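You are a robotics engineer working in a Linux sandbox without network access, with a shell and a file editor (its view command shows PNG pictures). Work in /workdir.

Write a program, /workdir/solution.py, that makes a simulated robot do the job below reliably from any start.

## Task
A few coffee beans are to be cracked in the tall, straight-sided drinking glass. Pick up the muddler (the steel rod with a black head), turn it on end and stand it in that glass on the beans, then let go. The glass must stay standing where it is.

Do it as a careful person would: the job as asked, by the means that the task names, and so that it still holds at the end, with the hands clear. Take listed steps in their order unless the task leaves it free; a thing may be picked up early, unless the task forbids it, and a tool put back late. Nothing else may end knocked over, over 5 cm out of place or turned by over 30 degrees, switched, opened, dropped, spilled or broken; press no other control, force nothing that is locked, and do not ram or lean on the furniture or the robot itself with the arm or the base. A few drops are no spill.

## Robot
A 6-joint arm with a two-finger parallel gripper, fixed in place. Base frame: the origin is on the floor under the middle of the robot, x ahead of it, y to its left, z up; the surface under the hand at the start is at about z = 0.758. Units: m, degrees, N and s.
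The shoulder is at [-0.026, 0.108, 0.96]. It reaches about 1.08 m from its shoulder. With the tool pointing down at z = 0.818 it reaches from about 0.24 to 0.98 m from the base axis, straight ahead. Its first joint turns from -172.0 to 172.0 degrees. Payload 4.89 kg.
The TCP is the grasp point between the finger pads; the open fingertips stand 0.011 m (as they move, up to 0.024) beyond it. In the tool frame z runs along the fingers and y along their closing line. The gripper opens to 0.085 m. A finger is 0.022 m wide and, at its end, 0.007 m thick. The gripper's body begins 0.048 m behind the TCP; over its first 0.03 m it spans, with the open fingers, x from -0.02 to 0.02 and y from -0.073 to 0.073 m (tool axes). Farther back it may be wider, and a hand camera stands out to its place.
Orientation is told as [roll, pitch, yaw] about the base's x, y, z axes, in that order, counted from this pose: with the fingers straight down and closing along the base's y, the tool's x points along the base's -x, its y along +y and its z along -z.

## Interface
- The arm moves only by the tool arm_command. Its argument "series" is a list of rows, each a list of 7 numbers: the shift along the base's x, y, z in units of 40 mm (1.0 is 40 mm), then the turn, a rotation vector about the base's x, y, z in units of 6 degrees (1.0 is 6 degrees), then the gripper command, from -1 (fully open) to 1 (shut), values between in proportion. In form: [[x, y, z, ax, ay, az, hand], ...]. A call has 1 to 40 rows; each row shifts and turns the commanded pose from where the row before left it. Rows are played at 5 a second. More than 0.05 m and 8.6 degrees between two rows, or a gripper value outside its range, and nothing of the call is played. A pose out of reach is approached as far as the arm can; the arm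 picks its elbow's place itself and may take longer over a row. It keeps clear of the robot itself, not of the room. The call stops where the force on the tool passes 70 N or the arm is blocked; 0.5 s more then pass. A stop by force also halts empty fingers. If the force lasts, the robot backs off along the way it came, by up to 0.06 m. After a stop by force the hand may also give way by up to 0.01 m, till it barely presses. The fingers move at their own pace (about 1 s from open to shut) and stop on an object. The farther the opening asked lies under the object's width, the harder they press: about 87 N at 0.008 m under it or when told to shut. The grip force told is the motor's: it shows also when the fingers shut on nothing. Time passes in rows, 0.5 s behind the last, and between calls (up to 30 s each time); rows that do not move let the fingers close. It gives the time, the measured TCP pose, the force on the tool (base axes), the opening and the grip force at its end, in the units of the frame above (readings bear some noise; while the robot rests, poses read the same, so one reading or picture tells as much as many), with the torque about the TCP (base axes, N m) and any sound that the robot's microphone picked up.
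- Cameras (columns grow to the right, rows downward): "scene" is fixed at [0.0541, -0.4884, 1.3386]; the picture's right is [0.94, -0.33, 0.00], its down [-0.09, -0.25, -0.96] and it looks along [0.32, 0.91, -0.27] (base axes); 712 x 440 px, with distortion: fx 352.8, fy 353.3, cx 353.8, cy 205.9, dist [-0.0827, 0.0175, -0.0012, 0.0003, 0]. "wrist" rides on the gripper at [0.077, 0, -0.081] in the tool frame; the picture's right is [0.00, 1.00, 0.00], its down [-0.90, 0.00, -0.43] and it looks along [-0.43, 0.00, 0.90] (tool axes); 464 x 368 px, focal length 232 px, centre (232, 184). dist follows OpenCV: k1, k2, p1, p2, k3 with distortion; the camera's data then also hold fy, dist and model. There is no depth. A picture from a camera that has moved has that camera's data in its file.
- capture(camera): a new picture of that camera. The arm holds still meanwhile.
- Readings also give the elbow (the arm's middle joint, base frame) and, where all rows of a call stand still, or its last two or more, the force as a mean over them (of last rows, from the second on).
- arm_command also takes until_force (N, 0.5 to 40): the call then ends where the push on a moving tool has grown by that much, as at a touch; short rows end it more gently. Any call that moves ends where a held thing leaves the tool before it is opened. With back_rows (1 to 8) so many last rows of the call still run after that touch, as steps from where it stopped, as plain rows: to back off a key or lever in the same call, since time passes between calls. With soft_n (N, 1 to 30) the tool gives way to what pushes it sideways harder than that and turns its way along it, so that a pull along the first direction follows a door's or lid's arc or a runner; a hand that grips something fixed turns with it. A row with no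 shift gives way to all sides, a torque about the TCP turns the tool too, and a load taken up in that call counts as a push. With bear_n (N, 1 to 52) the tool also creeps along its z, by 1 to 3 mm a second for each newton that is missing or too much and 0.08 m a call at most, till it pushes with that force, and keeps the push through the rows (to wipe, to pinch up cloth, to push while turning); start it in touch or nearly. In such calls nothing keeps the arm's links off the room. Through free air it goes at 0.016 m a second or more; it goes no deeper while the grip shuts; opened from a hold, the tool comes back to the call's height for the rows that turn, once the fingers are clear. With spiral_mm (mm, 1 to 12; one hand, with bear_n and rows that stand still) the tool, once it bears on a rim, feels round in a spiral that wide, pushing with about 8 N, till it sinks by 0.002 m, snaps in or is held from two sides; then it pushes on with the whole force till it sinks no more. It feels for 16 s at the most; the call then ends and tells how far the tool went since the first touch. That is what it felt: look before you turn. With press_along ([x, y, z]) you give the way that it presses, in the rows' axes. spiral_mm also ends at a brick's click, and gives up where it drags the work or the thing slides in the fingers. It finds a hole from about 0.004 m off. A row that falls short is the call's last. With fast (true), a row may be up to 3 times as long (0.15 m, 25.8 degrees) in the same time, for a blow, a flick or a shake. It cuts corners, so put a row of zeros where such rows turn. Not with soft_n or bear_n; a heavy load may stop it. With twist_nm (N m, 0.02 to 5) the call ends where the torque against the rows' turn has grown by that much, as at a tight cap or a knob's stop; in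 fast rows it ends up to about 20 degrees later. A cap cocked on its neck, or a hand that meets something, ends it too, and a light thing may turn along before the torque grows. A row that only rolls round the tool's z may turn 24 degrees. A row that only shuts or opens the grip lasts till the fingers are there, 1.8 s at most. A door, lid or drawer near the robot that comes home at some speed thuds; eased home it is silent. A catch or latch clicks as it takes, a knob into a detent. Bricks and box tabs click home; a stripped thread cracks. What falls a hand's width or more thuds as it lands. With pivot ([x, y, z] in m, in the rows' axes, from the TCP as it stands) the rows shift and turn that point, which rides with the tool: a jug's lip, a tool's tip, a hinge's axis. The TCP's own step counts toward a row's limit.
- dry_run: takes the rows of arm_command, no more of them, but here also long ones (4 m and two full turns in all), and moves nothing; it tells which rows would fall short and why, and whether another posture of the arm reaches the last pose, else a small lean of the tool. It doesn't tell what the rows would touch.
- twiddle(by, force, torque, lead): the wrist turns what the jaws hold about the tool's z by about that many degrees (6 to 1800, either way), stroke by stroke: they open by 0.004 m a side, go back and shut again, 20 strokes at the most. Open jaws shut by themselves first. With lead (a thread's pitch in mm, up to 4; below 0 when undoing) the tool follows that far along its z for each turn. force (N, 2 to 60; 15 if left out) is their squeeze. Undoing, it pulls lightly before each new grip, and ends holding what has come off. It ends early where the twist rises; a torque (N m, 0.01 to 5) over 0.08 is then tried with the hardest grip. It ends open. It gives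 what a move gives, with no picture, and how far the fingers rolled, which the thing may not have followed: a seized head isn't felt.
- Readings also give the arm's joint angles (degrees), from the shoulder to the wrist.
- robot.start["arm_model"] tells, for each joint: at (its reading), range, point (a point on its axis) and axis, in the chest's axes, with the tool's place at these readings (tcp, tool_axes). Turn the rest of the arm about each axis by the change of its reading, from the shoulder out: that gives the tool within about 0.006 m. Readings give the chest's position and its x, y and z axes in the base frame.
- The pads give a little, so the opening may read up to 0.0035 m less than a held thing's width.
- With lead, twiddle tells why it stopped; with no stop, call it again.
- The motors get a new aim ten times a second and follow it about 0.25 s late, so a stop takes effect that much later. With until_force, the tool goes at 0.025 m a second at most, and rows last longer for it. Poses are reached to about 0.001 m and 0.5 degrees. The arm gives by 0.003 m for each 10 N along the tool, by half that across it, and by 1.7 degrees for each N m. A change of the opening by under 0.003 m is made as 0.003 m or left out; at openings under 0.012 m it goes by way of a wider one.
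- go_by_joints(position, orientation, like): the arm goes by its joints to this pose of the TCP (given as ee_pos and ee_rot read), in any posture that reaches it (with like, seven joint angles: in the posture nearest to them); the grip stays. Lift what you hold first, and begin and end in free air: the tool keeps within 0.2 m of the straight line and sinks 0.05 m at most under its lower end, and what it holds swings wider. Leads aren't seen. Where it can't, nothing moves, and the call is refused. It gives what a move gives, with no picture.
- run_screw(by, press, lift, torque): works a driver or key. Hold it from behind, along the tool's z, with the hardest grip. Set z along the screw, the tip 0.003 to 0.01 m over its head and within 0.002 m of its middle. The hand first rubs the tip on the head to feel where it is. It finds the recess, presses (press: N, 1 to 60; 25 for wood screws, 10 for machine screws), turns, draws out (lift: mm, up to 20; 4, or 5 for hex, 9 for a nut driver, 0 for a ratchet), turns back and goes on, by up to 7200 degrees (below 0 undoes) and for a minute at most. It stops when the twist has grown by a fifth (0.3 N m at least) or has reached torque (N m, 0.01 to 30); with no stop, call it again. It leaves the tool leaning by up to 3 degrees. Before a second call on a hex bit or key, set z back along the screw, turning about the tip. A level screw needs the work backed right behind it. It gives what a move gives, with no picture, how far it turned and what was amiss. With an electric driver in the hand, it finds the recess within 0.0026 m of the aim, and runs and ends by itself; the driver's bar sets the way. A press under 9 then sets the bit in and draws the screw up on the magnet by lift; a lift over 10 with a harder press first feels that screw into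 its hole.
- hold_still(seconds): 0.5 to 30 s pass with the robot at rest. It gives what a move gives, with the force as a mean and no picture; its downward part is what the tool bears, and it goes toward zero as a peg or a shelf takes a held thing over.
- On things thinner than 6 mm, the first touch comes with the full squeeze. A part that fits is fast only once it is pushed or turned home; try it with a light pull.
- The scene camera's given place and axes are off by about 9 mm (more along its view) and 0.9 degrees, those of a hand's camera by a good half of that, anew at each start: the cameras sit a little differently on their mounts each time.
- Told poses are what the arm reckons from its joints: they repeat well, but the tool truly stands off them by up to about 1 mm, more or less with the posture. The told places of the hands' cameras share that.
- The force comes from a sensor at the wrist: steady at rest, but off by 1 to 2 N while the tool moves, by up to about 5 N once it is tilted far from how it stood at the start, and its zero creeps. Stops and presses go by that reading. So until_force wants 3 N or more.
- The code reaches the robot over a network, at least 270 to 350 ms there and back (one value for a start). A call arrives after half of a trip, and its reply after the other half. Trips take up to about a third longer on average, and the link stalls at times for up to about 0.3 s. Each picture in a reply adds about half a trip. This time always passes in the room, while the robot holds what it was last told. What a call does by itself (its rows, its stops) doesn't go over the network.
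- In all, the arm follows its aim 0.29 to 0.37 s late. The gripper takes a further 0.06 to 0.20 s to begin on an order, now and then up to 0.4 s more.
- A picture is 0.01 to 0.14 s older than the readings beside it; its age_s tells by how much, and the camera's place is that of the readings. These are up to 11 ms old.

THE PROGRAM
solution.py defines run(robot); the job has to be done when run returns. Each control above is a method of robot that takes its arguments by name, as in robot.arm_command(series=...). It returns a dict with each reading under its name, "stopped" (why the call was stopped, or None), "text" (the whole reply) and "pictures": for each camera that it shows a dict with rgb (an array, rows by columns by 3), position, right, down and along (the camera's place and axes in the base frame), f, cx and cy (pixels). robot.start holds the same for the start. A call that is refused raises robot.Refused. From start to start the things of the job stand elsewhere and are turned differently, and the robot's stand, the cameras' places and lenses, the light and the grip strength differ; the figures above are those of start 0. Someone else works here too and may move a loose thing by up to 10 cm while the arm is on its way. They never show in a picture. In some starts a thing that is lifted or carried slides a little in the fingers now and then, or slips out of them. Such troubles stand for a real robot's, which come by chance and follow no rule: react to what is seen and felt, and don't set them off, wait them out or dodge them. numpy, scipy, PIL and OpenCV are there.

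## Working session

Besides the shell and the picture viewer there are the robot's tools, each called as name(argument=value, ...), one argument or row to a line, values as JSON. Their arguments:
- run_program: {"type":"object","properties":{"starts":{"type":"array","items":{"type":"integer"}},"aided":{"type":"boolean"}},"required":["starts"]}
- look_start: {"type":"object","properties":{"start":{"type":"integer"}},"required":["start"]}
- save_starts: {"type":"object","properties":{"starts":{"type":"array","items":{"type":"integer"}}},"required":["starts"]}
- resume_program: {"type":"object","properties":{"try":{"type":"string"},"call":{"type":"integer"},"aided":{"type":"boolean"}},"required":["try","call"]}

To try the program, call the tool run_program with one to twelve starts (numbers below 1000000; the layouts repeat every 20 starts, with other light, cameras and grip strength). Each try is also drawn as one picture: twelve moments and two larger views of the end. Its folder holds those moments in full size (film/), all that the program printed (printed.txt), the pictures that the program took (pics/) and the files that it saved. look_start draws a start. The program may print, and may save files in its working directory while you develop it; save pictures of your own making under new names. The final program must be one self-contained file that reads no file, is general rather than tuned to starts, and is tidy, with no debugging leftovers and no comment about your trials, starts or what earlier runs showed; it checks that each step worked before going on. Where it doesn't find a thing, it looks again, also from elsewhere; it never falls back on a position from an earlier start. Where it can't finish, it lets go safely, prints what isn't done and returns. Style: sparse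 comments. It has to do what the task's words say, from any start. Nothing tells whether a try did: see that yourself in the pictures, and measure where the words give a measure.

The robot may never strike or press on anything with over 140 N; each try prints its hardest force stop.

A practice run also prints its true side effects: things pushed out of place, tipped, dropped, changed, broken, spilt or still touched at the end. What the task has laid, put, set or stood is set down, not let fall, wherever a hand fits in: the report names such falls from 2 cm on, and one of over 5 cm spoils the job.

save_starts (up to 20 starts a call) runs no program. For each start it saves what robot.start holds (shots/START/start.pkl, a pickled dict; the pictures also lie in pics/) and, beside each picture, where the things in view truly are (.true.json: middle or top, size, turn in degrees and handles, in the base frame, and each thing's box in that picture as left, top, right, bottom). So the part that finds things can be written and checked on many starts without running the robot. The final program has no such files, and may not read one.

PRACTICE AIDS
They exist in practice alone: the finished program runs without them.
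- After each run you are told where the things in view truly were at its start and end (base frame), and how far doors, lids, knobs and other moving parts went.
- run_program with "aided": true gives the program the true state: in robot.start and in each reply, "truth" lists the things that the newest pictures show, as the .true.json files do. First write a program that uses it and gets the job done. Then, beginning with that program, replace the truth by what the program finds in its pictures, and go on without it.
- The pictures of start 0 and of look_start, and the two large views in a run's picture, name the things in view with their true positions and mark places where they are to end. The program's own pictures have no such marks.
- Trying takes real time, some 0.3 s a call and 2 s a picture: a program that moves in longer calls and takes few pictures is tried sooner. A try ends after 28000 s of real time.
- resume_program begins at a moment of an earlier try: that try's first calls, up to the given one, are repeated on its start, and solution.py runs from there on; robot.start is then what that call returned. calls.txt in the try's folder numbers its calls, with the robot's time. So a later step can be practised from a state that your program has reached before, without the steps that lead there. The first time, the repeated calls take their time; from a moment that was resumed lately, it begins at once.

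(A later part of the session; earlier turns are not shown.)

View /workdir/v/sc0.png

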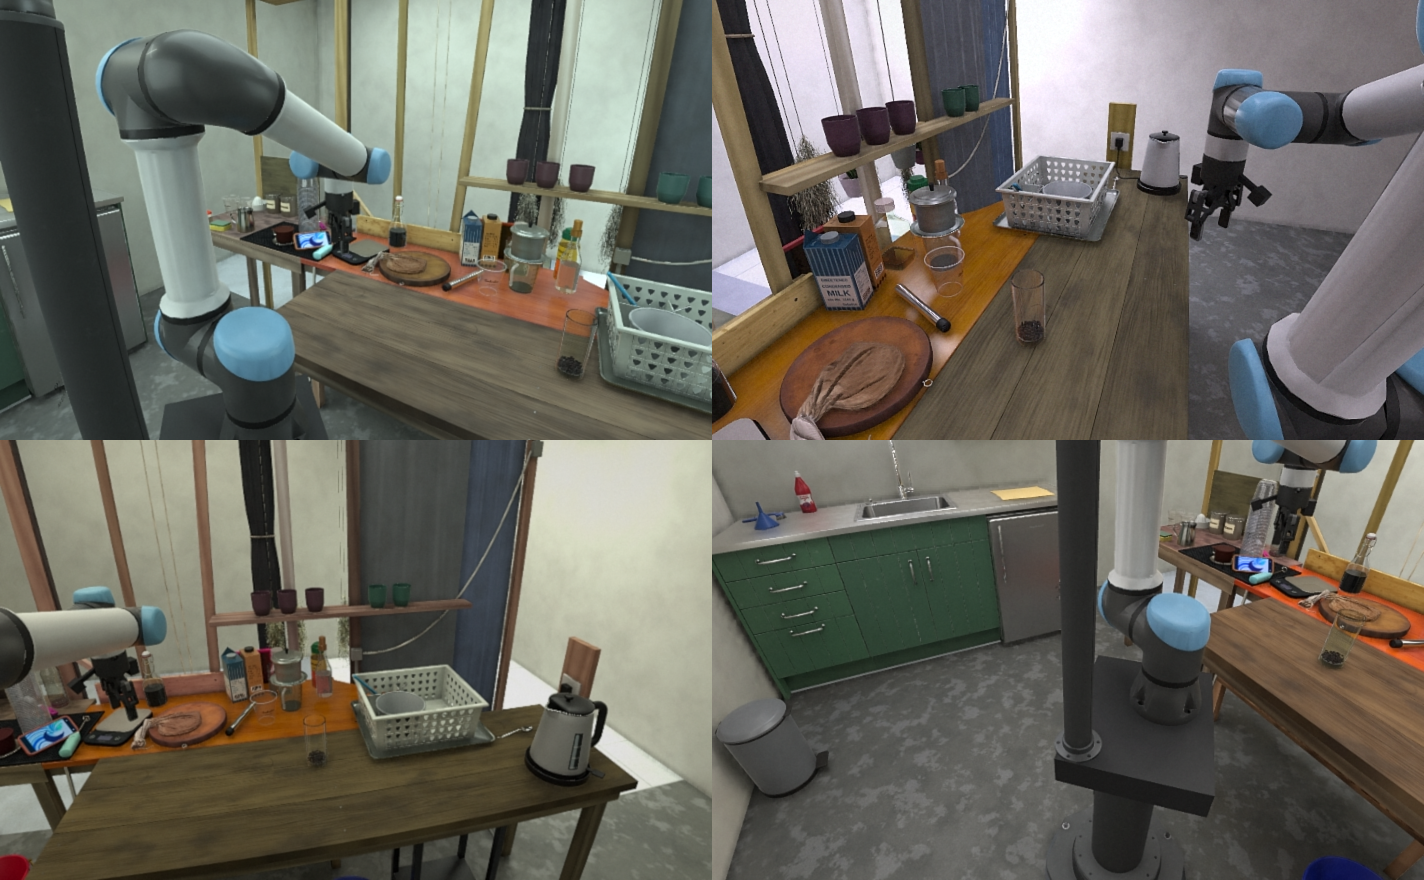

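View /workdir/v/sc1.png

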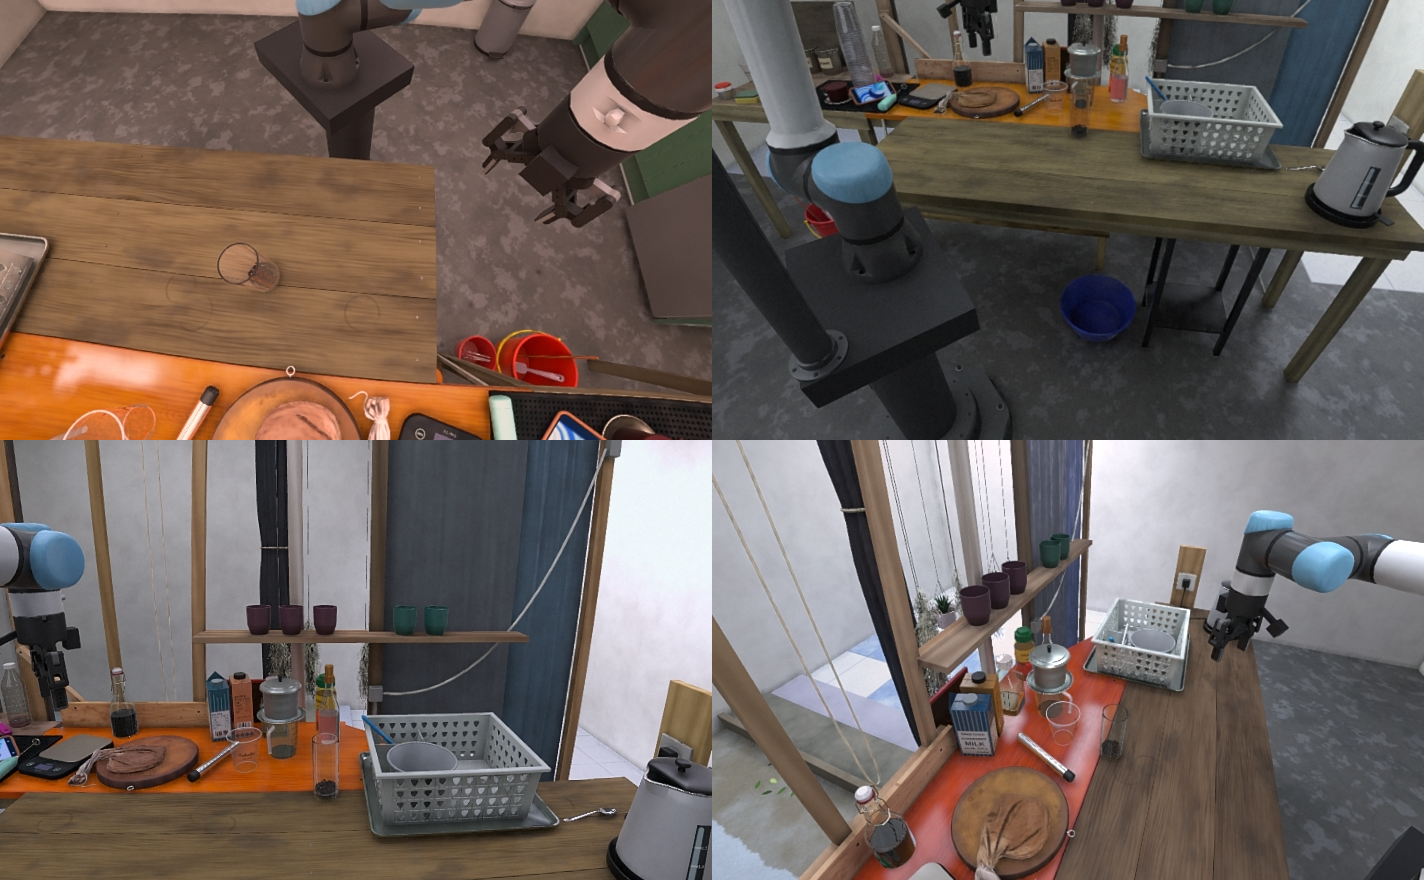

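View /workdir/v/sc2.png

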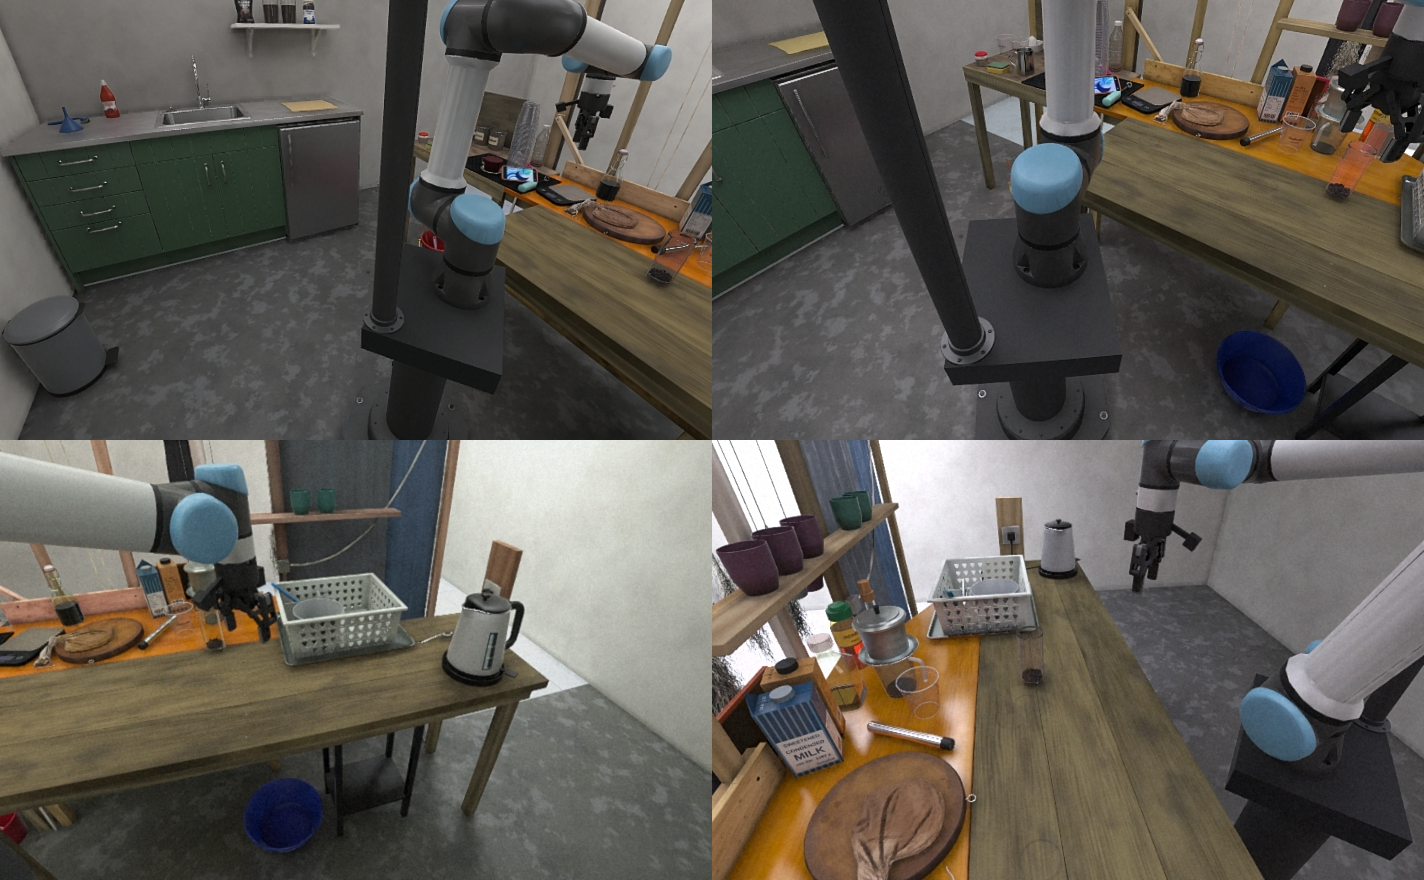

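View /workdir/v/sc3.png

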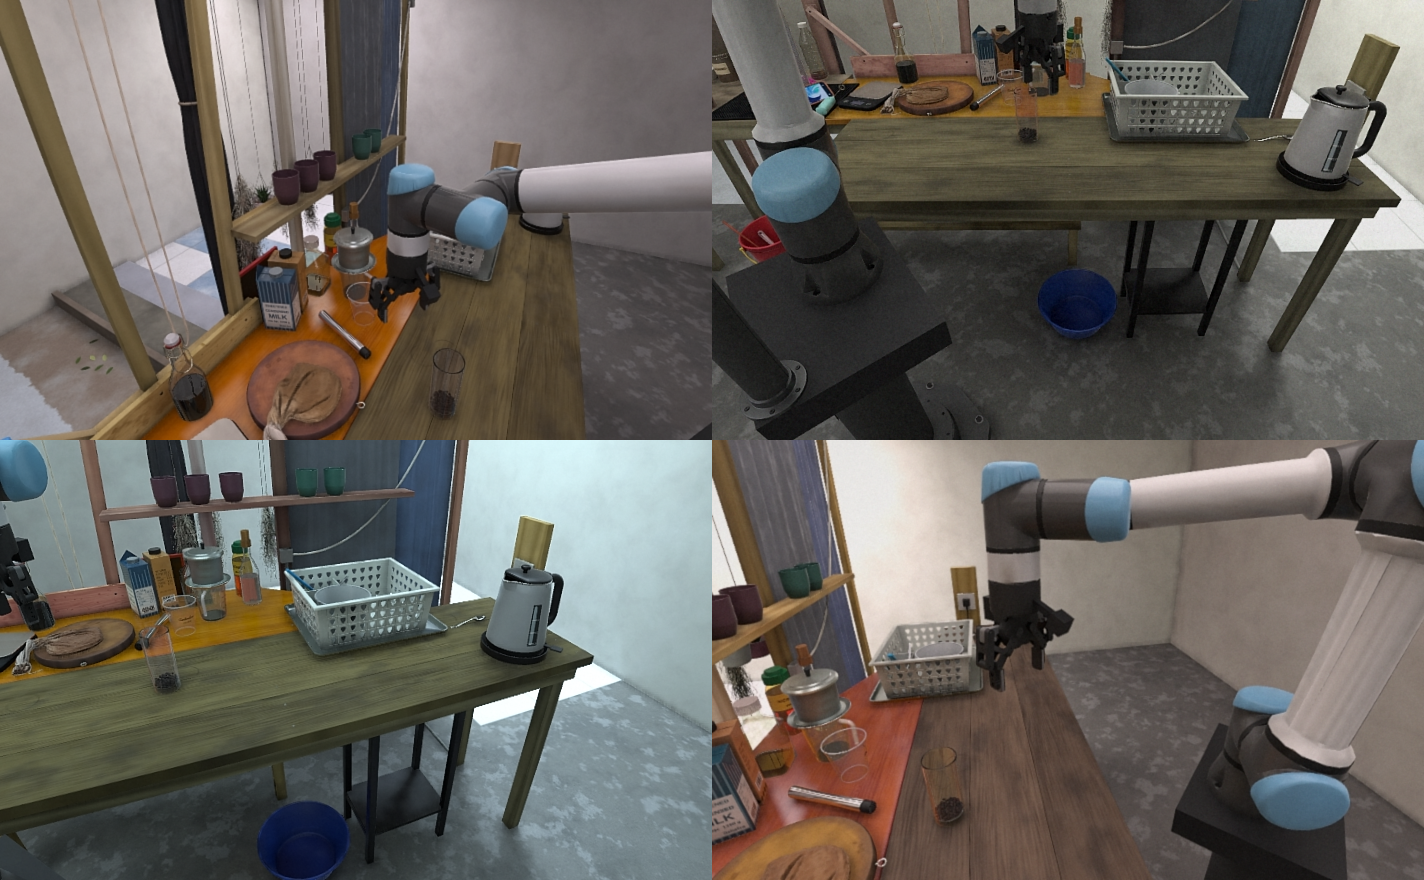

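View /workdir/v/sc4.png

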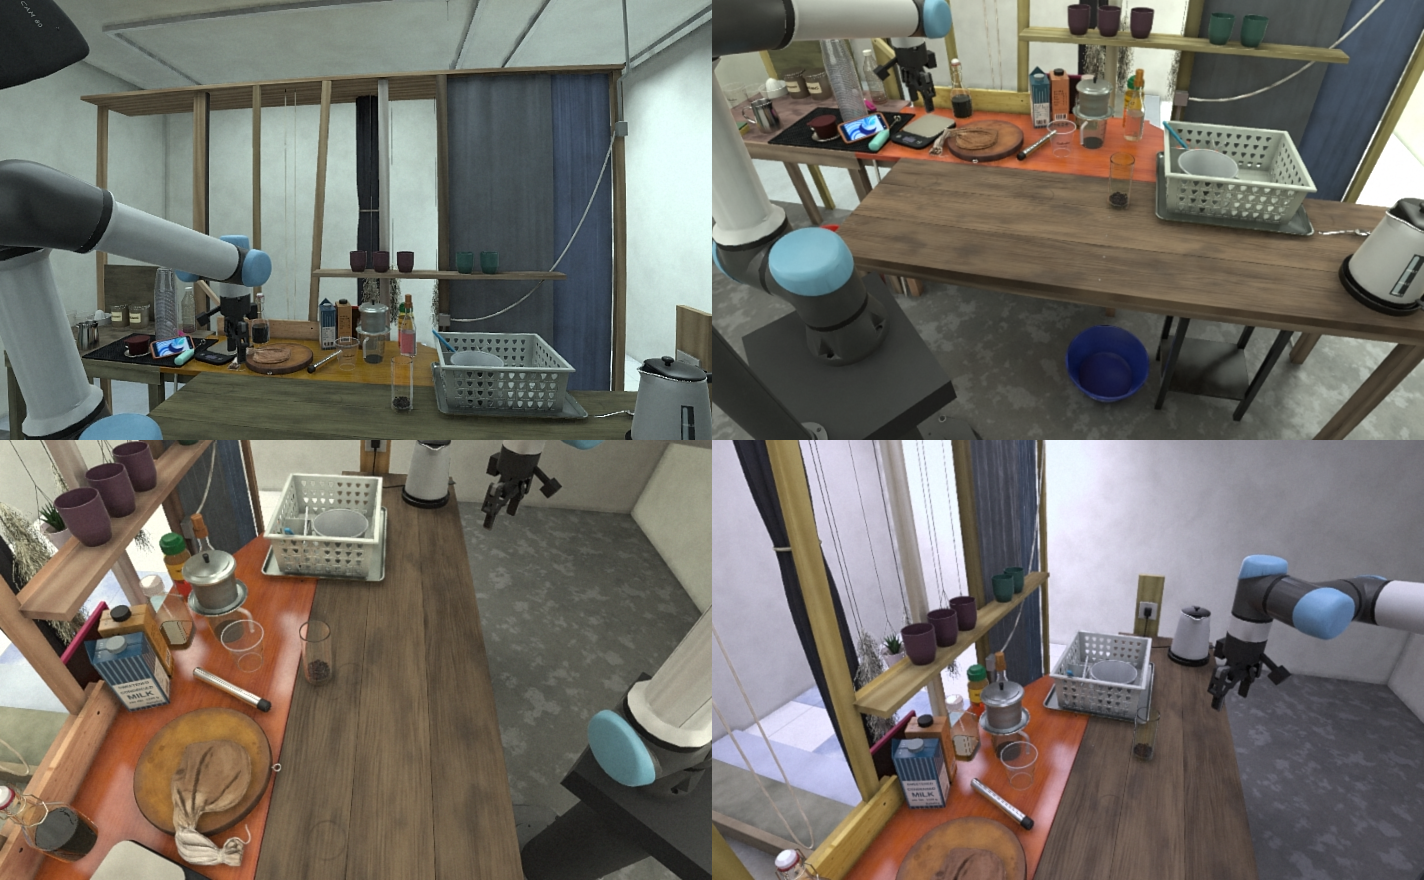

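```bash
cd /workdir; cat shots/12/pics/000_scene.true.json; echo; python3 -c "
import json
for i in range(20):
  for c in ('scene','wrist'):
    t=json.load(open(f'shots/{i}/pics/000_{c}.true.json'))
    for th in t['things']:
        if th['name'] in('tall glass','clear plastic cup'): print(i,c,th)
"
```

```text
{"time_s": 0.0, "things": [{"name": "steel muddler", "centre": [0.735, 0.426, 0.777], "size": [0.026, 0.025, 0.21], "yaw": -72.0, "tilt": 90, "foot_top_z": [0.762, 0.792], "box": [318, 310, 372, 360]}, {"name": "serving glass", "top": [0.448, 0.298, 0.778], "size": [0.041, 0.041], "yaw": 58.0}, {"name": "tall glass", "centre": [0.448, 0.298, 0.839], "size": [0.064, 0.062, 0.15], "yaw": 58.0, "tilt": 0, "foot_top_z": [0.764, 0.914], "box": [428, 348, 466, 420]}, {"name": "cloth bag", "centre": [0.559, 0.588, 0.795], "corners": [[0.661, 0.558, 0.795], [0.504, 0.683, 0.778], [0.429, 0.613, 0.778], [0.582, 0.49, 0.794]], "top_z": 0.815, "box": [260, 361, 343, 455]}, {"name": "clear plastic cup", "centre": [0.777, 0.346, 0.814], "size": [0.09, 0.088, 0.098], "yaw": -29.0, "tilt": 0, "foot_top_z": [0.764, 0.863], "box": [346, 282, 376, 326]}, {"name": "round wooden board", "centre": [0.607, 0.561, 0.777], "size": [0.264, 0.284, 0.025], "yaw": -49.0, "tilt": 0, "foot_top_z": [0.764, 0.789], "box": [245, 339, 365, 443]}, {"name": "drawstring", "centre": [0.459, 0.592, 0.772], "corners": [[0.463, 0.621, 0.782], [0.463, 0.621, 0.782], [0.451, 0.578, 0.766], [0.473, 0.571, 0.766]], "top_z": 0.785, "box": [298, 444, 322, 455]}, {"name": "filter lid", "centre": [0.896, 0.327, 0.986], "size": [0.118, 0.118, 0.037], "yaw": -49.0, "tilt": 0, "foot_top_z": [0.967, 1.004], "box": [333, 227, 373, 249]}, {"name": "coffee drip filter", "centre": [0.896, 0.327, 0.93], "size": [0.111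, 0.111, 0.088], "yaw": -49.0, "tilt": 0, "foot_top_z": [0.886, 0.974], "box": [335, 244, 373, 273]}, {"name": "carton cap", "centre": [0.853, 0.568, 0.943], "size": [0.036, 0.036, 0.012], "yaw": -29.0, "tilt": 0, "foot_top_z": [0.937, 0.949], "box": [269, 267, 283, 278]}, {"name": "filter plate", "centre": [0.896, 0.327, 0.886], "size": [0.136, 0.133, 0.009], "yaw": -49.0, "tilt": 0, "foot_top_z": [0.882, 0.891], "box": [331, 252, 376, 274]}, {"name": "measuring jug", "centre": [0.878, 0.32, 0.823], "size": [0.139, 0.098, 0.117], "yaw": -159.0, "tilt": 0, "foot_top_z": [0.764, 0.882], "box": [339, 272, 373, 300]}, {"name": "condensed milk carton", "centre": [0.854, 0.57, 0.865], "size": [0.062, 0.095, 0.202], "yaw": -29.0, "tilt": 0, "foot_top_z": [0.764, 0.966], "box": [256, 264, 301, 331]}, {"name": "carton cap", "centre": [0.91, 0.528, 0.959], "size": [0.036, 0.036, 0.015], "yaw": -31.0, "tilt": 0, "foot_top_z": [0.951, 0.966], "box": [279, 248, 292, 259]}, {"name": "milk carton", "centre": [0.91, 0.528, 0.863], "size": [0.058, 0.088, 0.197], "yaw": -31.0, "tilt": 0, "foot_top_z": [0.764, 0.961], "box": [267, 250, 309, 315]}]}
1 scene {'name': 'tall glass', 'centre': [0.579, 0.226, 0.83], 'size': [0.064, 0.062, 0.15], 'yaw': -127.0, 'tilt': 0, 'foot_top_z': [0.755, 0.905], 'box': [299, 269, 333, 347]}
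1 wrist {'name': 'tall glass', 'centre': [0.579, 0.226, 0.83], 'size': [0.064, 0.062, 0.15], 'yaw': -127.0, 'tilt': 0, 'foot_top_z': [0.755, 0.905], 'box': [417, 217, 464, 284]}
3 scene {'name': 'tall glass', 'centre': [0.492, 0.33, 0.83], 'size': [0.064, 0.062, 0.15], 'yaw': 124.0, 'tilt': 0, 'foot_top_z': [0.755, 0.905], 'box': [606, 169, 654, 229]}
3 wrist {'name': 'tall glass', 'centre': [0.492, 0.33, 0.83], 'size': [0.064, 0.062, 0.15], 'yaw': 124.0, 'tilt': 0, 'foot_top_z': [0.755, 0.905], 'box': [143, 219, 203, 315]}
4 scene {'name': 'tall glass', 'centre': [0.482, 0.324, 0.83], 'size': [0.064, 0.062, 0.15], 'yaw': -100.0, 'tilt': 0, 'foot_top_z': [0.755, 0.905], 'box': [217, 242, 280, 292]}
4 wrist {'name': 'tall glass', 'centre': [0.482, 0.324, 0.83], 'size': [0.064, 0.062, 0.15], 'yaw': -100.0, 'tilt': 0, 'foot_top_z': [0.755, 0.905], 'box': [104, 294, 153, 368]}
5 scene {'name': 'tall glass', 'centre': [0.741, 0.287, 0.828], 'size': [0.064, 0.062, 0.15], 'yaw': 128.0, 'tilt': 0, 'foot_top_z': [0.753, 0.903], 'box': [358, 87, 379, 139]}
5 scene {'name': 'clear plastic cup', 'centre': [0.772, 0.487, 0.803], 'size': [0.09, 0.088, 0.098], 'yaw': -22.0, 'tilt': 0, 'foot_top_z': [0.753, 0.852], 'box': [329, 81, 356, 115]}
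5 wrist {'name': 'tall glass', 'centre': [0.741, 0.287, 0.828], 'size': [0.064, 0.062, 0.15], 'yaw': 128.0, 'tilt': 0, 'foot_top_z': [0.753, 0.903], 'box': [171, 248, 217, 340]}
5 wrist {'name': 'clear plastic cup', 'centre': [0.772, 0.487, 0.803], 'size': [0.09, 0.088, 0.098], 'yaw': -22.0, 'tilt': 0, 'foot_top_z': [0.753, 0.852], 'box': [281, 260, 333, 327]}
7 scene {'name': 'tall glass', 'centre': [0.704, 0.229, 0.838], 'size': [0.064, 0.062, 0.15], 'yaw': -141.0, 'tilt': 0, 'foot_top_z': [0.763, 0.913], 'box': [388, 264, 416, 321]}
7 wrist {'name': 'tall glass', 'centre': [0.704, 0.229, 0.838], 'size': [0.064, 0.062, 0.15], 'yaw': -141.0, 'tilt': 0, 'foot_top_z': [0.763, 0.913], 'box': [331, 167, 420, 247]}
8 scene {'name': 'tall glass', 'centre': [0.599, 0.303, 0.832], 'size': [0.064, 0.062, 0.15], 'yaw': 56.0, 'tilt': 0, 'foot_top_z': [0.757, 0.907], 'box': [645, 230, 698, 287]}
8 wrist {'name': 'tall glass', 'centre': [0.599, 0.303, 0.832], 'size': [0.064, 0.062, 0.15], 'yaw': 56.0, 'tilt': 0, 'foot_top_z': [0.757, 0.907], 'box': [123, 241, 165, 328]}
10 scene {'name': 'tall glass', 'centre': [0.788, 0.313, 0.842], 'size': [0.064, 0.062, 0.15], 'yaw': -107.0, 'tilt': 0, 'foot_top_z': [0.767, 0.917], 'box': [195, 166, 226, 213]}
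10 wrist {'name': 'tall glass', 'centre': [0.788, 0.313, 0.842], 'size': [0.064, 0.062, 0.15], 'yaw': -107.0, 'tilt': 0, 'foot_top_z': [0.767, 0.917], 'box': [415, 210, 464, 276]}
11 scene {'name': 'tall glass', 'centre': [0.673, 0.072, 0.827], 'size': [0.064, 0.062, 0.15], 'yaw': -169.0, 'tilt': 0, 'foot_top_z': [0.752, 0.902], 'box': [304, 186, 332, 248]}
11 wrist {'name': 'tall glass', 'centre': [0.673, 0.072, 0.827], 'size': [0.064, 0.062, 0.15], 'yaw': -169.0, 'tilt': 0, 'foot_top_z': [0.752, 0.902], 'box': [276, 231, 336, 324]}
12 scene {'name': 'tall glass', 'centre': [0.448, 0.298, 0.839], 'size': [0.064, 0.062, 0.15], 'yaw': 58.0, 'tilt': 0, 'foot_top_z': [0.764, 0.914], 'box': [428, 348, 466, 420]}
12 scene {'name': 'clear plastic cup', 'centre': [0.777, 0.346, 0.814], 'size': [0.09, 0.088, 0.098], 'yaw': -29.0, 'tilt': 0, 'foot_top_z': [0.764, 0.863], 'box': [346, 282, 376, 326]}
12 wrist {'name': 'tall glass', 'centre': [0.448, 0.298, 0.839], 'size': [0.064, 0.062, 0.15], 'yaw': 58.0, 'tilt': 0, 'foot_top_z': [0.764, 0.914], 'box': [83, 12, 203, 121]}
12 wrist {'name': 'clear plastic cup', 'centre': [0.777, 0.346, 0.814], 'size': [0.09, 0.088, 0.098], 'yaw': -29.0, 'tilt': 0, 'foot_top_z': [0.764, 0.863], 'box': [190, 258, 254, 341]}
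13 scene {'name': 'tall glass', 'centre': [0.656, 0.243, 0.839], 'size': [0.064, 0.062, 0.15], 'yaw': -73.0, 'tilt': 0, 'foot_top_z': [0.764, 0.914], 'box': [302, 86, 326, 144]}
13 wrist {'name': 'tall glass', 'centre': [0.656, 0.243, 0.839], 'size': [0.064, 0.062, 0.15], 'yaw': -73.0, 'tilt': 0, 'foot_top_z': [0.764, 0.914], 'box': [337, 174, 464, 284]}
14 scene {'name': 'tall glass', 'centre': [0.593, 0.256, 0.833], 'size': [0.064, 0.062, 0.15], 'yaw': 118.0, 'tilt': 0, 'foot_top_z': [0.758, 0.908], 'box': [139, 185, 181, 254]}
14 wrist {'name': 'tall glass', 'centre': [0.593, 0.256, 0.833], 'size': [0.064, 0.062, 0.15], 'yaw': 118.0, 'tilt': 0, 'foot_top_z': [0.758, 0.908], 'box': [166, 233, 218, 333]}
15 scene {'name': 'tall glass', 'centre': [0.537, 0.375, 0.833], 'size': [0.064, 0.062, 0.15], 'yaw': -10.0, 'tilt': 0, 'foot_top_z': [0.758, 0.908], 'box': [208, 306, 253, 387]}
15 wrist {'name': 'tall glass', 'centre': [0.537, 0.375, 0.833], 'size': [0.064, 0.062, 0.15], 'yaw': -10.0, 'tilt': 0, 'foot_top_z': [0.758, 0.908], 'box': [261, 175, 317, 254]}
19 scene {'name': 'tall glass', 'centre': [0.759, 0.061, 0.843], 'size': [0.064, 0.062, 0.15], 'yaw': -66.0, 'tilt': 0, 'foot_top_z': [0.768, 0.918], 'box': [420, 267, 448, 322]}
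19 wrist {'name': 'tall glass', 'centre': [0.759, 0.061, 0.843], 'size': [0.064, 0.062, 0.15], 'yaw': -66.0, 'tilt': 0, 'foot_top_z': [0.768, 0.918], 'box': [232, 213, 275, 299]}
```

```bash
cd /workdir; cat > solution.py <<'EOF'
import numpy as np, pickle, time
from scipy.spatial.transform import Rotation as Rot
R0=np.diag([-1.,1,-1])
def pose(r): return np.array(r['ee_pos']), Rot.from_euler('xyz',r['ee_rot'],degrees=True).as_matrix()@R0
def ori(yaw,pitch=0): return Rot.from_euler('yz',[pitch,yaw],degrees=True).as_matrix()@R0
def run(robot):
    last=[robot.start]; log=[robot.start]
    def move(p,R,g=-1,**k):
        p0,Ra=pose(last[0]); d=np.array(p)-p0; w=np.degrees(Rot.from_matrix(R@Ra.T).as_rotvec())
        n=int(max(1,np.ceil(np.linalg.norm(d)/0.04),np.ceil(np.linalg.norm(w)/7)))
        r=robot.arm_command(series=[[*map(float,d/n/0.04),*map(float,w/n/6),g]]*n,**k); last[0]=r
        print('move',np.round(p,4),r['text'].replace('\n',' | '),list(r.get('pictures',{})))
        return r
    def cap(c='wrist'):
        r=robot.capture(camera=c); log.append(r); print('cap',list(r),r['text'].replace('\n',' | '))
    T={t['name']:t for t in (robot.start['truth']['things'] if isinstance(robot.start['truth'],dict) else robot.start['truth'])}
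    m=np.array(T['steel muddler']['centre']); a=T['steel muddler']['yaw']+90; g=np.array(T['serving glass']['top'])
    p,R=pose(last[0]); move([p[0],p[1],1.09],R)
    for az,r,yaw,pitch in [(-8,.46,-8,5),(20,.46,20,5),(48,.46,48,5),(30,.55,-35,10),(5,.55,70,10)]:
        move([.06+r*np.cos(np.radians(az)),r*np.sin(np.radians(az)),1.09],ori(yaw,pitch)); cap()
    u=np.array([np.cos(np.radians(a)),np.sin(np.radians(a)),0])
    move(m-0.12*u+[0,0,.26],ori(a)); cap()
    move(m-0.04*u+[0,0,.2],ori(a),0); cap()
    move(m-0.04*u+[0,0,.12],ori(a),0); cap(); cap('scene')
    move(m-0.1*u+[0,0,.28],ori(a),0)
    b=np.degrees(np.arctan2(g[1],g[0]));v=np.array([np.cos(np.radians(b)),np.sin(np.radians(b)),0])
    move(g-0.1*v+[0,0,.28],ori(b)); cap()
    move(g+[0,0,.23],ori(b)); cap()
    pickle.dump(log,open('log.pkl','wb'))
EOF
```

```text
(no output)
```

run_program(
  starts=[1],
  aided=true,
)

```text
start 1: the program ran to its end; ended at 35 s after 23 calls; force stops 0; side effects: none; picture: runs/002_start1/film.png
truly, at the start (base frame, m): steel muddler middle [0.786, 0.399, 0.768], turned -74.0 degrees; serving glass top [0.579, 0.226, 0.769], turned -127.0 degrees; tall glass middle [0.579, 0.226, 0.83], turned -127.0 degrees
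truly, at the end (base frame, m): steel muddler middle [0.786, 0.399, 0.768], turned -74.0 degrees; serving glass top [0.579, 0.226, 0.769], turned -127.0 degrees; tall glass middle [0.579, 0.226, 0.83], turned -127.0 degrees; clear plastic cup middle [0.825, 0.318, 0.804], turned -31.0 degrees; filter lid middle [0.944, 0.295, 0.977], turned -51.0 degrees; coffee drip filter middle [0.944, 0.295, 0.92], turned -51.0 degrees; filter plate middle [0.944, 0.295, 0.877], turned -51.0 degrees; cloth bag middle [0.614, 0.566, 0.786]; round wooden board middle [0.662, 0.538, 0.768], turned -51.0 degrees; measuring jug middle [0.926, 0.289, 0.814], turned -161.0 degrees; drawstring middle [0.514, 0.573, 0.763]
 16.0] | force: [-0.5, 0.2, 0.3] | moment: [-0.03, -0.05, 0.01] | gripper_width: 0.0429 | finger_force: 0.1 | joint angles: [19.6, 43.3, 0.0, 55.6, 98.8, 90.1, 3.6] | elbow: [0.332, 0.104, 1.269] | joints allow a turn about the tool's z of: [170.0, -170.0] | chest position: [0.0002, -0.0, 0.96] | chest axes: [[1.0, 0.0, 0.0], [0.0, 1.0, 0.0], [0.0, 0.0, 1.0]] []
cap ['stopped', 'text', 'taken', 'truth', 'pictures'] taken
move [0.7475 0.388  0.888 ] t: 26.1 | ee_pos: [0.7476, 0.3884, 0.8891] | ee_rot: [-0.1, -0.1, 16.0] | force: [0.0, 0.1, 0.4] | moment: [-0.02, 0.02, 0.01] | gripper_width: 0.0429 | finger_force: 0.1 | joint angles: [19.7, 46.0, 0.0, 62.5, 108.6, 90.1, 3.7] | elbow: [0.346, 0.1099, 1.255] | joints allow a turn about the tool's z of: [170.0, -170.0] | chest position: [0.0001, -0.0, 0.96] | chest axes: [[1.0, 0.0, 0.0], [0.0, 1.0, 0.0], [0.0, 0.0, 1.0]] []
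cap ['stopped', 'text', 'taken', 'truth', 'pictures'] taken
cap ['stopped', 'text', 'taken', 'truth', 'pictures'] taken
move [0.6899 0.3714 1.048 ] t: 29.2 | ee_pos: [0.6901, 0.3715, 1.0479] | ee_rot: [-0.1, -0.2, 16.0] | force: [0.4, 0.1, -0.3] | moment: [0.01, 0.04, -0.01] | gripper_width: 0.0429 | finger_force: 0.2 | joint angles: [20.0, 32.3, 0.0, 62.0, 94.5, 90.1, 4.0] | elbow: [0.2709, 0.084, 1.3191] | joints allow a turn about the tool's z of: [170.0, -180.0] | chest position: [0.0001, -0.0, 0.96] | chest axes: [[1.0, 0.0, 0.0], [0.0, 1.0, 0.0], [0.0, 0.0, 1.0]] []
move [0.4858 0.1896 1.049 ] t: 32.5 | ee_pos: [0.4864, 0.1887, 1.0493] | ee_rot: [0.1, 0.4, 21.5] | force: [-0.2, -0.1, 0.2] | moment: [0.02, 0.01, 0.0] | gripper_width: 0.0847 | finger_force: 0.1 | joint angles: [7.2, -4.4, 0.0, 108.0, 103.2, 90.0, -14.3] | elbow: [0.0261, 0.0032, 1.3841] | joints allow a turn about the tool's z of: [190.0, -160.0] | chest position: [0.0001, -0.0, 0.96] | chest axes: [[1.0, 0.0, 0.0], [0.0, 1.0, 0.0], [0.0, 0.0, 1.0]] []
cap ['stopped', 'text', 'taken', 'truth', 'pictures'] taken
move [0.579 0.226 0.999] t: 34.8 | ee_pos: [0.5792, 0.2262, 0.9987] | ee_rot: [0.0, -0.2, 21.0] | force: [-0.3, -0.1, -0.2] | moment: [0.03, -0.02, 0.01] | gripper_width: 0.0847 | finger_force: 0.1 | joint angles: [9.9, 11.1, 0.0, 99.3, 110.6, 90.0, -11.1] | elbow: [0.1401, 0.021, 1.377] | joints allow a turn about the tool's z of: [180.0, -160.0] | chest position: [0.0001, -0.0, 0.96] | chest axes: [[1.0, 0.0, 0.0], [0.0, 1.0, 0.0], [0.0, 0.0, 1.0]] []
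cap ['stopped', 'text', 'taken', 'truth', 'pictures'] taken
```

```bash
cd /workdir; ls runs/002_start1 runs/002_start1/pics; cut -c1-200 runs/002_start1/printed.txt | grep move; cut -c1-100 runs/002_start1/calls.txt | head -8; cat > mont.py <<'EOF'
import sys,glob,numpy as np,cv2
def mont(ims,cols,out,scale=1):
    h=max(i.shape[0] for i in ims);w=max(i.shape[1] for i in ims)
    rows=(len(ims)+cols-1)//cols
    M=np.zeros((rows*h,cols*w,3),np.uint8)
    for k,i in enumerate(ims):
        if i.ndim==2:i=np.dstack([i]*3)
        M[k//cols*h:k//cols*h+i.shape[0],k%cols*w:k%cols*w+i.shape[1]]=i
    if scale!=1:M=cv2.resize(M,None,fx=scale,fy=scale,interpolation=cv2.INTER_AREA if scale<1 else cv2.INTER_CUBIC)
    cv2.imwrite(out,M[...,::-1])
if __name__=='__main__':
    mont([cv2.imread(f)[...,::-1] for f in sys.argv[4:]],int(sys.argv[2]),sys.argv[1],float(sys.argv[3]))
EOF
python3 mont.py v/a.png 4 1 runs/002_start1/pics/*wrist.png
```

```text
runs/002_start1:
calls.txt
film
film.png
log.pkl
pics
printed.txt
solution.py

runs/002_start1/pics:
000_scene.json
000_scene.png
000_wrist.json
000_wrist.png
003_wrist.json
003_wrist.png
006_wrist.json
006_wrist.png
008_wrist.json
008_wrist.png
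011_wrist.json
011_wrist.png
014_wrist.json
014_wrist.png
016_wrist.json
016_wrist.png
019_wrist.json
019_wrist.png
021_wrist.json
021_wrist.png
022_scene.json
022_scene.png
026_wrist.json
026_wrist.png
028_wrist.json
028_wrist.png
move [ 0.4274 -0.1075  1.09  ] t: 1.4 | ee_pos: [0.4272, -0.1077, 1.0898] | ee_rot: [-0.1, -0.1, 0.1] | force: [0.2, 0.1, -0.4] | moment: [0.0, 0.05, -0.01] | gripper_width: 0.0853 | finger_force: 0.1
move [ 0.5155 -0.064   1.09  ] t: 3.0 | ee_pos: [0.5159, -0.0635, 1.0893] | ee_rot: [0.0, 5.1, -7.9] | force: [0.3, -0.3, 0.0] | moment: [0.05, 0.04, -0.02] | gripper_width: 0.0853 | finger_force: 0.1
move [0.4923 0.1573 1.09  ] t: 6.6 | ee_pos: [0.4924, 0.1567, 1.0909] | ee_rot: [0.0, 4.7, 20.0] | force: [-0.1, -0.8, 0.2] | moment: [0.11, 0.01, -0.02] | gripper_width: 0.0853 | finger_force: 0.0 | 
move [0.3678 0.3418 1.09  ] t: 9.3 | ee_pos: [0.3677, 0.342, 1.0906] | ee_rot: [0.0, 5.4, 47.9] | force: [-0.5, 0.1, -0.1] | moment: [-0.01, -0.05, -0.01] | gripper_width: 0.0853 | finger_force: 0.0 |
move [0.5363 0.275  1.09  ] t: 13.2 | ee_pos: [0.5374, 0.2743, 1.0899] | ee_rot: [0.1, 9.9, -35.2] | force: [-0.4, -0.1, 0.0] | moment: [0.0, -0.04, -0.03] | gripper_width: 0.0853 | finger_force: 0.0 
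move [0.6079 0.0479 1.09  ] t: 18.7 | ee_pos: [0.6067, 0.0491, 1.0904] | ee_rot: [0.0, 10.1, 70.3] | force: [-0.2, -0.1, 0.0] | moment: [0.01, 0.01, -0.01] | gripper_width: 0.0853 | finger_force: 0.1 
move [0.6706 0.3659 1.028 ] t: 22.1 | ee_pos: [0.6696, 0.3665, 1.0283] | ee_rot: [0.0, -0.1, 16.0] | force: [-0.2, -0.1, 0.2] | moment: [0.0, -0.01, -0.02] | gripper_width: 0.0853 | finger_force: 0.0 
move [0.7475 0.388  0.968 ] t: 24.2 | ee_pos: [0.7484, 0.3877, 0.9673] | ee_rot: [-0.1, 0.0, 16.0] | force: [-0.5, 0.2, 0.3] | moment: [-0.03, -0.05, 0.01] | gripper_width: 0.0429 | finger_force: 0.1 
move [0.7475 0.388  0.888 ] t: 26.1 | ee_pos: [0.7476, 0.3884, 0.8891] | ee_rot: [-0.1, -0.1, 16.0] | force: [0.0, 0.1, 0.4] | moment: [-0.02, 0.02, 0.01] | gripper_width: 0.0429 | finger_force: 0.1 |
move [0.6899 0.3714 1.048 ] t: 29.2 | ee_pos: [0.6901, 0.3715, 1.0479] | ee_rot: [-0.1, -0.2, 16.0] | force: [0.4, 0.1, -0.3] | moment: [0.01, 0.04, -0.01] | gripper_width: 0.0429 | finger_force: 0.2 
move [0.4858 0.1896 1.049 ] t: 32.5 | ee_pos: [0.4864, 0.1887, 1.0493] | ee_rot: [0.1, 0.4, 21.5] | force: [-0.2, -0.1, 0.2] | moment: [0.02, 0.01, 0.0] | gripper_width: 0.0847 | finger_force: 0.1 | j
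move [0.579 0.226 0.999] t: 34.8 | ee_pos: [0.5792, 0.2262, 0.9987] | ee_rot: [0.0, -0.2, 21.0] | force: [-0.3, -0.1, -0.2] | moment: [0.03, -0.02, 0.01] | gripper_width: 0.0847 | finger_force: 0.1 | 
1 1.4 s arm_command
2 3.0 s arm_command
3 3.4 s capture
4 6.6 s arm_command
5 6.9 s capture
6 9.3 s arm_command
7 9.6 s capture
8 13.2 s arm_command
```

View /workdir/v/a.png

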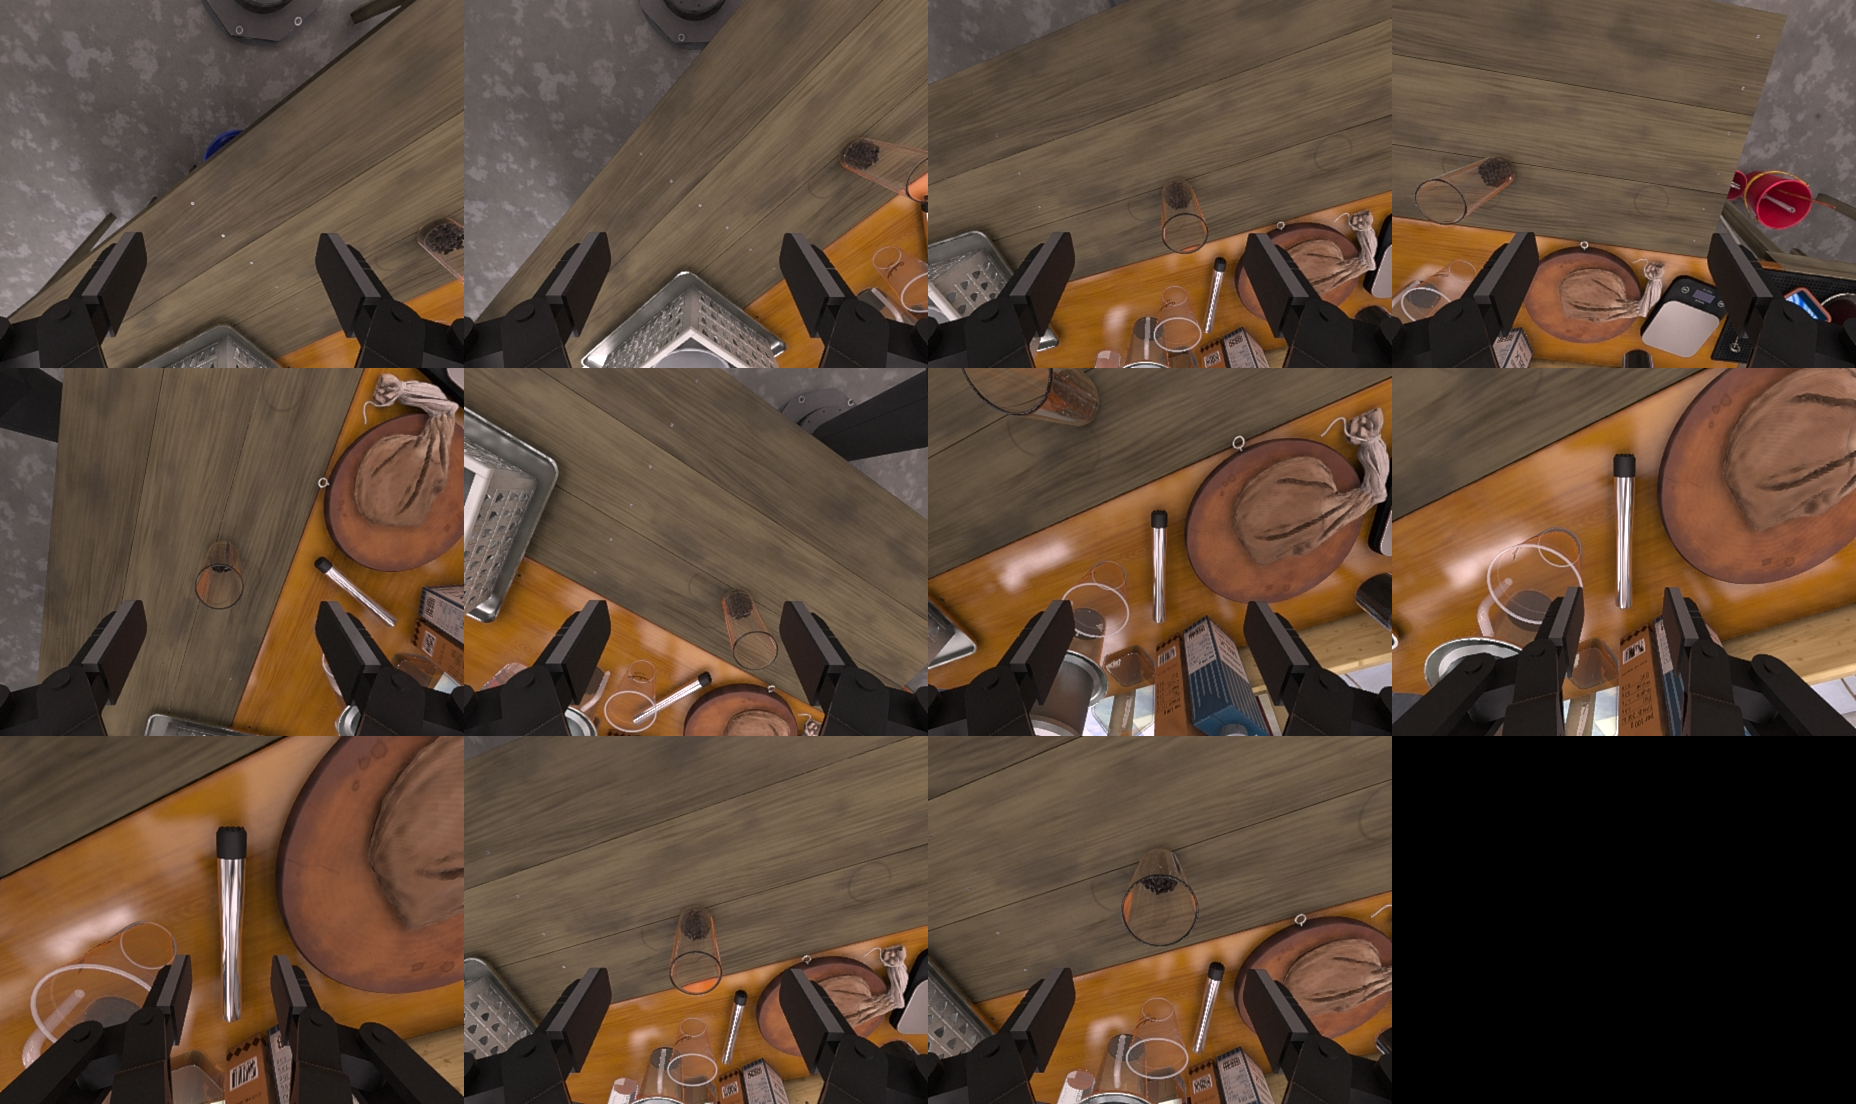

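```bash
cd /workdir; cat > solution.py <<'EOF'
import numpy as np, pickle, time
from scipy.spatial.transform import Rotation as Rot
R0=np.diag([-1.,1,-1]); UP=np.array([0,0,1.])
def pose(r): return np.array(r['ee_pos']), Rot.from_euler('xyz',r['ee_rot'],degrees=True).as_matrix()@R0
def ori(yaw,pitch=0): return Rot.from_euler('yz',[pitch,yaw],degrees=True).as_matrix()@R0
def unit(a): return np.array([np.cos(np.radians(a)),np.sin(np.radians(a)),0])
def run(robot):
    last=[robot.start]; log=[('start',robot.start,robot.start)]; out=open('trace.txt','w'); T={}
    def truth(r):
        for t in (r['truth']['things'] if isinstance(r['truth'],dict) else r['truth']): T[t['name']]=t
    def move(p,R,w_=0.085,step=0.04,**k):
        g=1-2*w_/0.085
        p0,Ra=pose(last[0]); d=np.array(p)-p0; w=np.degrees(Rot.from_matrix(R@Ra.T).as_rotvec())
        n=int(max(1,np.ceil(np.linalg.norm(d)/step),np.ceil(np.linalg.norm(w)/7)))
        r=robot.arm_command(series=[[*map(float,d/n/0.04),*map(float,w/n/6),g]]*n,**k); last[0]=r
        print('move',np.round(p,4),*[r[k] for k in('t','ee_pos','ee_rot','force','moment','gripper_width','finger_force','stopped')],{k:v for k,v in r.items() if k not in robot.start and 'joints' not in k},file=out,flush=True)
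        return r
    def grip(w): return move(*pose(last[0]),w)
    def cap(tag,c='wrist'):
        r=robot.capture(camera=c); log.append((tag,r,last[0])); truth(r); t=T['steel muddler']; print('cap',tag,t['centre'],t['yaw'],t['tilt'],T['serving glass']['top'],file=out,flush=True)
    def mud():
        t=T['steel muddler']; return np.array(t['centre']),t['yaw']+90
    truth(robot.start)
    try:
        p,R=pose(last[0]); move([p[0],p[1],1.09],R)
        for az,r,yaw,pitch in [(-4,.50,-4,-5),(20,.44,20,5),(42,.48,48,-5)]:
            move([.06+r*np.cos(np.radians(az)),r*np.sin(np.radians(az)),1.09],ori(yaw,pitch)); cap('survey')
        m,a=mud();u=unit(a); z0=T['serving glass']['top'][2]-0.014
        move(m-0.06*u+[0,0,.22],ori(a,-8)); cap('mud_high')
        m,a=mud();u=unit(a)
        move(m-0.055*u+[0,0,.11],ori(a,-8),.042); cap('mud_low')
        m,a=mud();u=unit(a)
        q=m-0.055*u; q[2]=z0+0.035; R=ori(a,-8)
        move(q,R,.042)
        move(q-0.025*UP,R,.042,step=.002,until_force=4)
        q=pose(last[0])[0]+0.004*UP
        move(q,R,.042); last[0]=robot.hold_still(seconds=1);print(last[0]['text'],file=out); grip(0); cap('grip1')
        move(q+0.03*UP,R,0,step=.01); last[0]=robot.hold_still(seconds=1);print(last[0]['text'],file=out)
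        move(q+0.18*UP,R,0); cap('held1')
        g=np.array(T['serving glass']['top'])
        best=None
        for x,y in [(.5,.02),(.42,.1),(.34,.2),(.27,.3)]:
            c=np.array([x,y,z0]); b=np.degrees(np.arctan2(y,x-.06))
            d=min(np.linalg.norm((c+s*unit(b)-g)[:2]) for s in np.linspace(-.1,.3,20))
            if best is None or d>best[0]: best=d,c,b
        _,c,b=best; u=unit(b); R=ori(b,-8)
        s=c-0.055*u; s[2]=q[2]
        move(s+0.18*UP,R,0); move(s+0.012*UP,R,0); move(s-0.012*UP,R,0,step=.002,until_force=4)
        move(pose(last[0])[0]+0.001*UP,R,0)
        grip(.03); grip(.06)
        move(s+0.12*UP+0.05*u,R); cap('laid')
        m,a=mud(); a=b+(a-b+90)%180-90; u=unit(a); R=ori(a,55)
        q=m+0.075*u; q[2]=z0+0.035
        move(q+0.08*UP+0.02*u,R,.05); cap('slant')
        move(q,R,.05); move(q-0.025*UP,R,.05,step=.002,until_force=4)
        q=pose(last[0])[0]+0.003*UP
        move(q,R,.05); grip(0); cap('grip2'); cap('grip2s','scene')
        move(q+0.04*UP,R,0,step=.01); cap('held2')
        g=np.array(T['serving glass']['top']); h=np.degrees(np.arctan2(g[1],g[0]-.06)); v=unit(h)
        move(m+0.26*UP,ori(a,-35),0); cap('upright')
        R=ori(h,-35)
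        move(m+0.38*UP,ori(a,-35),0); cap('up2')
        p,Rn=pose(last[0]); off=R@Rn.T@(mud()[0]-p)
        top=np.array([g[0],g[1],z0+0.15+0.03+0.105])-off
        side=np.cross(UP,v)
        move(top-0.08*v+0.07*side,R,0); cap('glassL')
        move(top-0.08*v-0.07*side,R,0); cap('glassR')
        g=np.array(T['serving glass']['top']); top=np.array([g[0],g[1],z0+0.15+0.02+0.105])-off
        move(top,R,0); cap('over'); cap('overs','scene')
        move(top-0.05*UP,R,0,until_force=4); cap('in')
        move(top-0.125*UP,R,0,until_force=4)
        move(top-0.17*UP,R,0,step=.002,until_force=4); cap('down')
        grip(.03); grip(.085); cap('open')
        p,_=pose(last[0]); move(p-0.08*R[:,2],R); cap('end'); cap('ends','scene')
    finally:
        pickle.dump(log,open('log.pkl','wb'))
EOF
```

```text
(no output)
```

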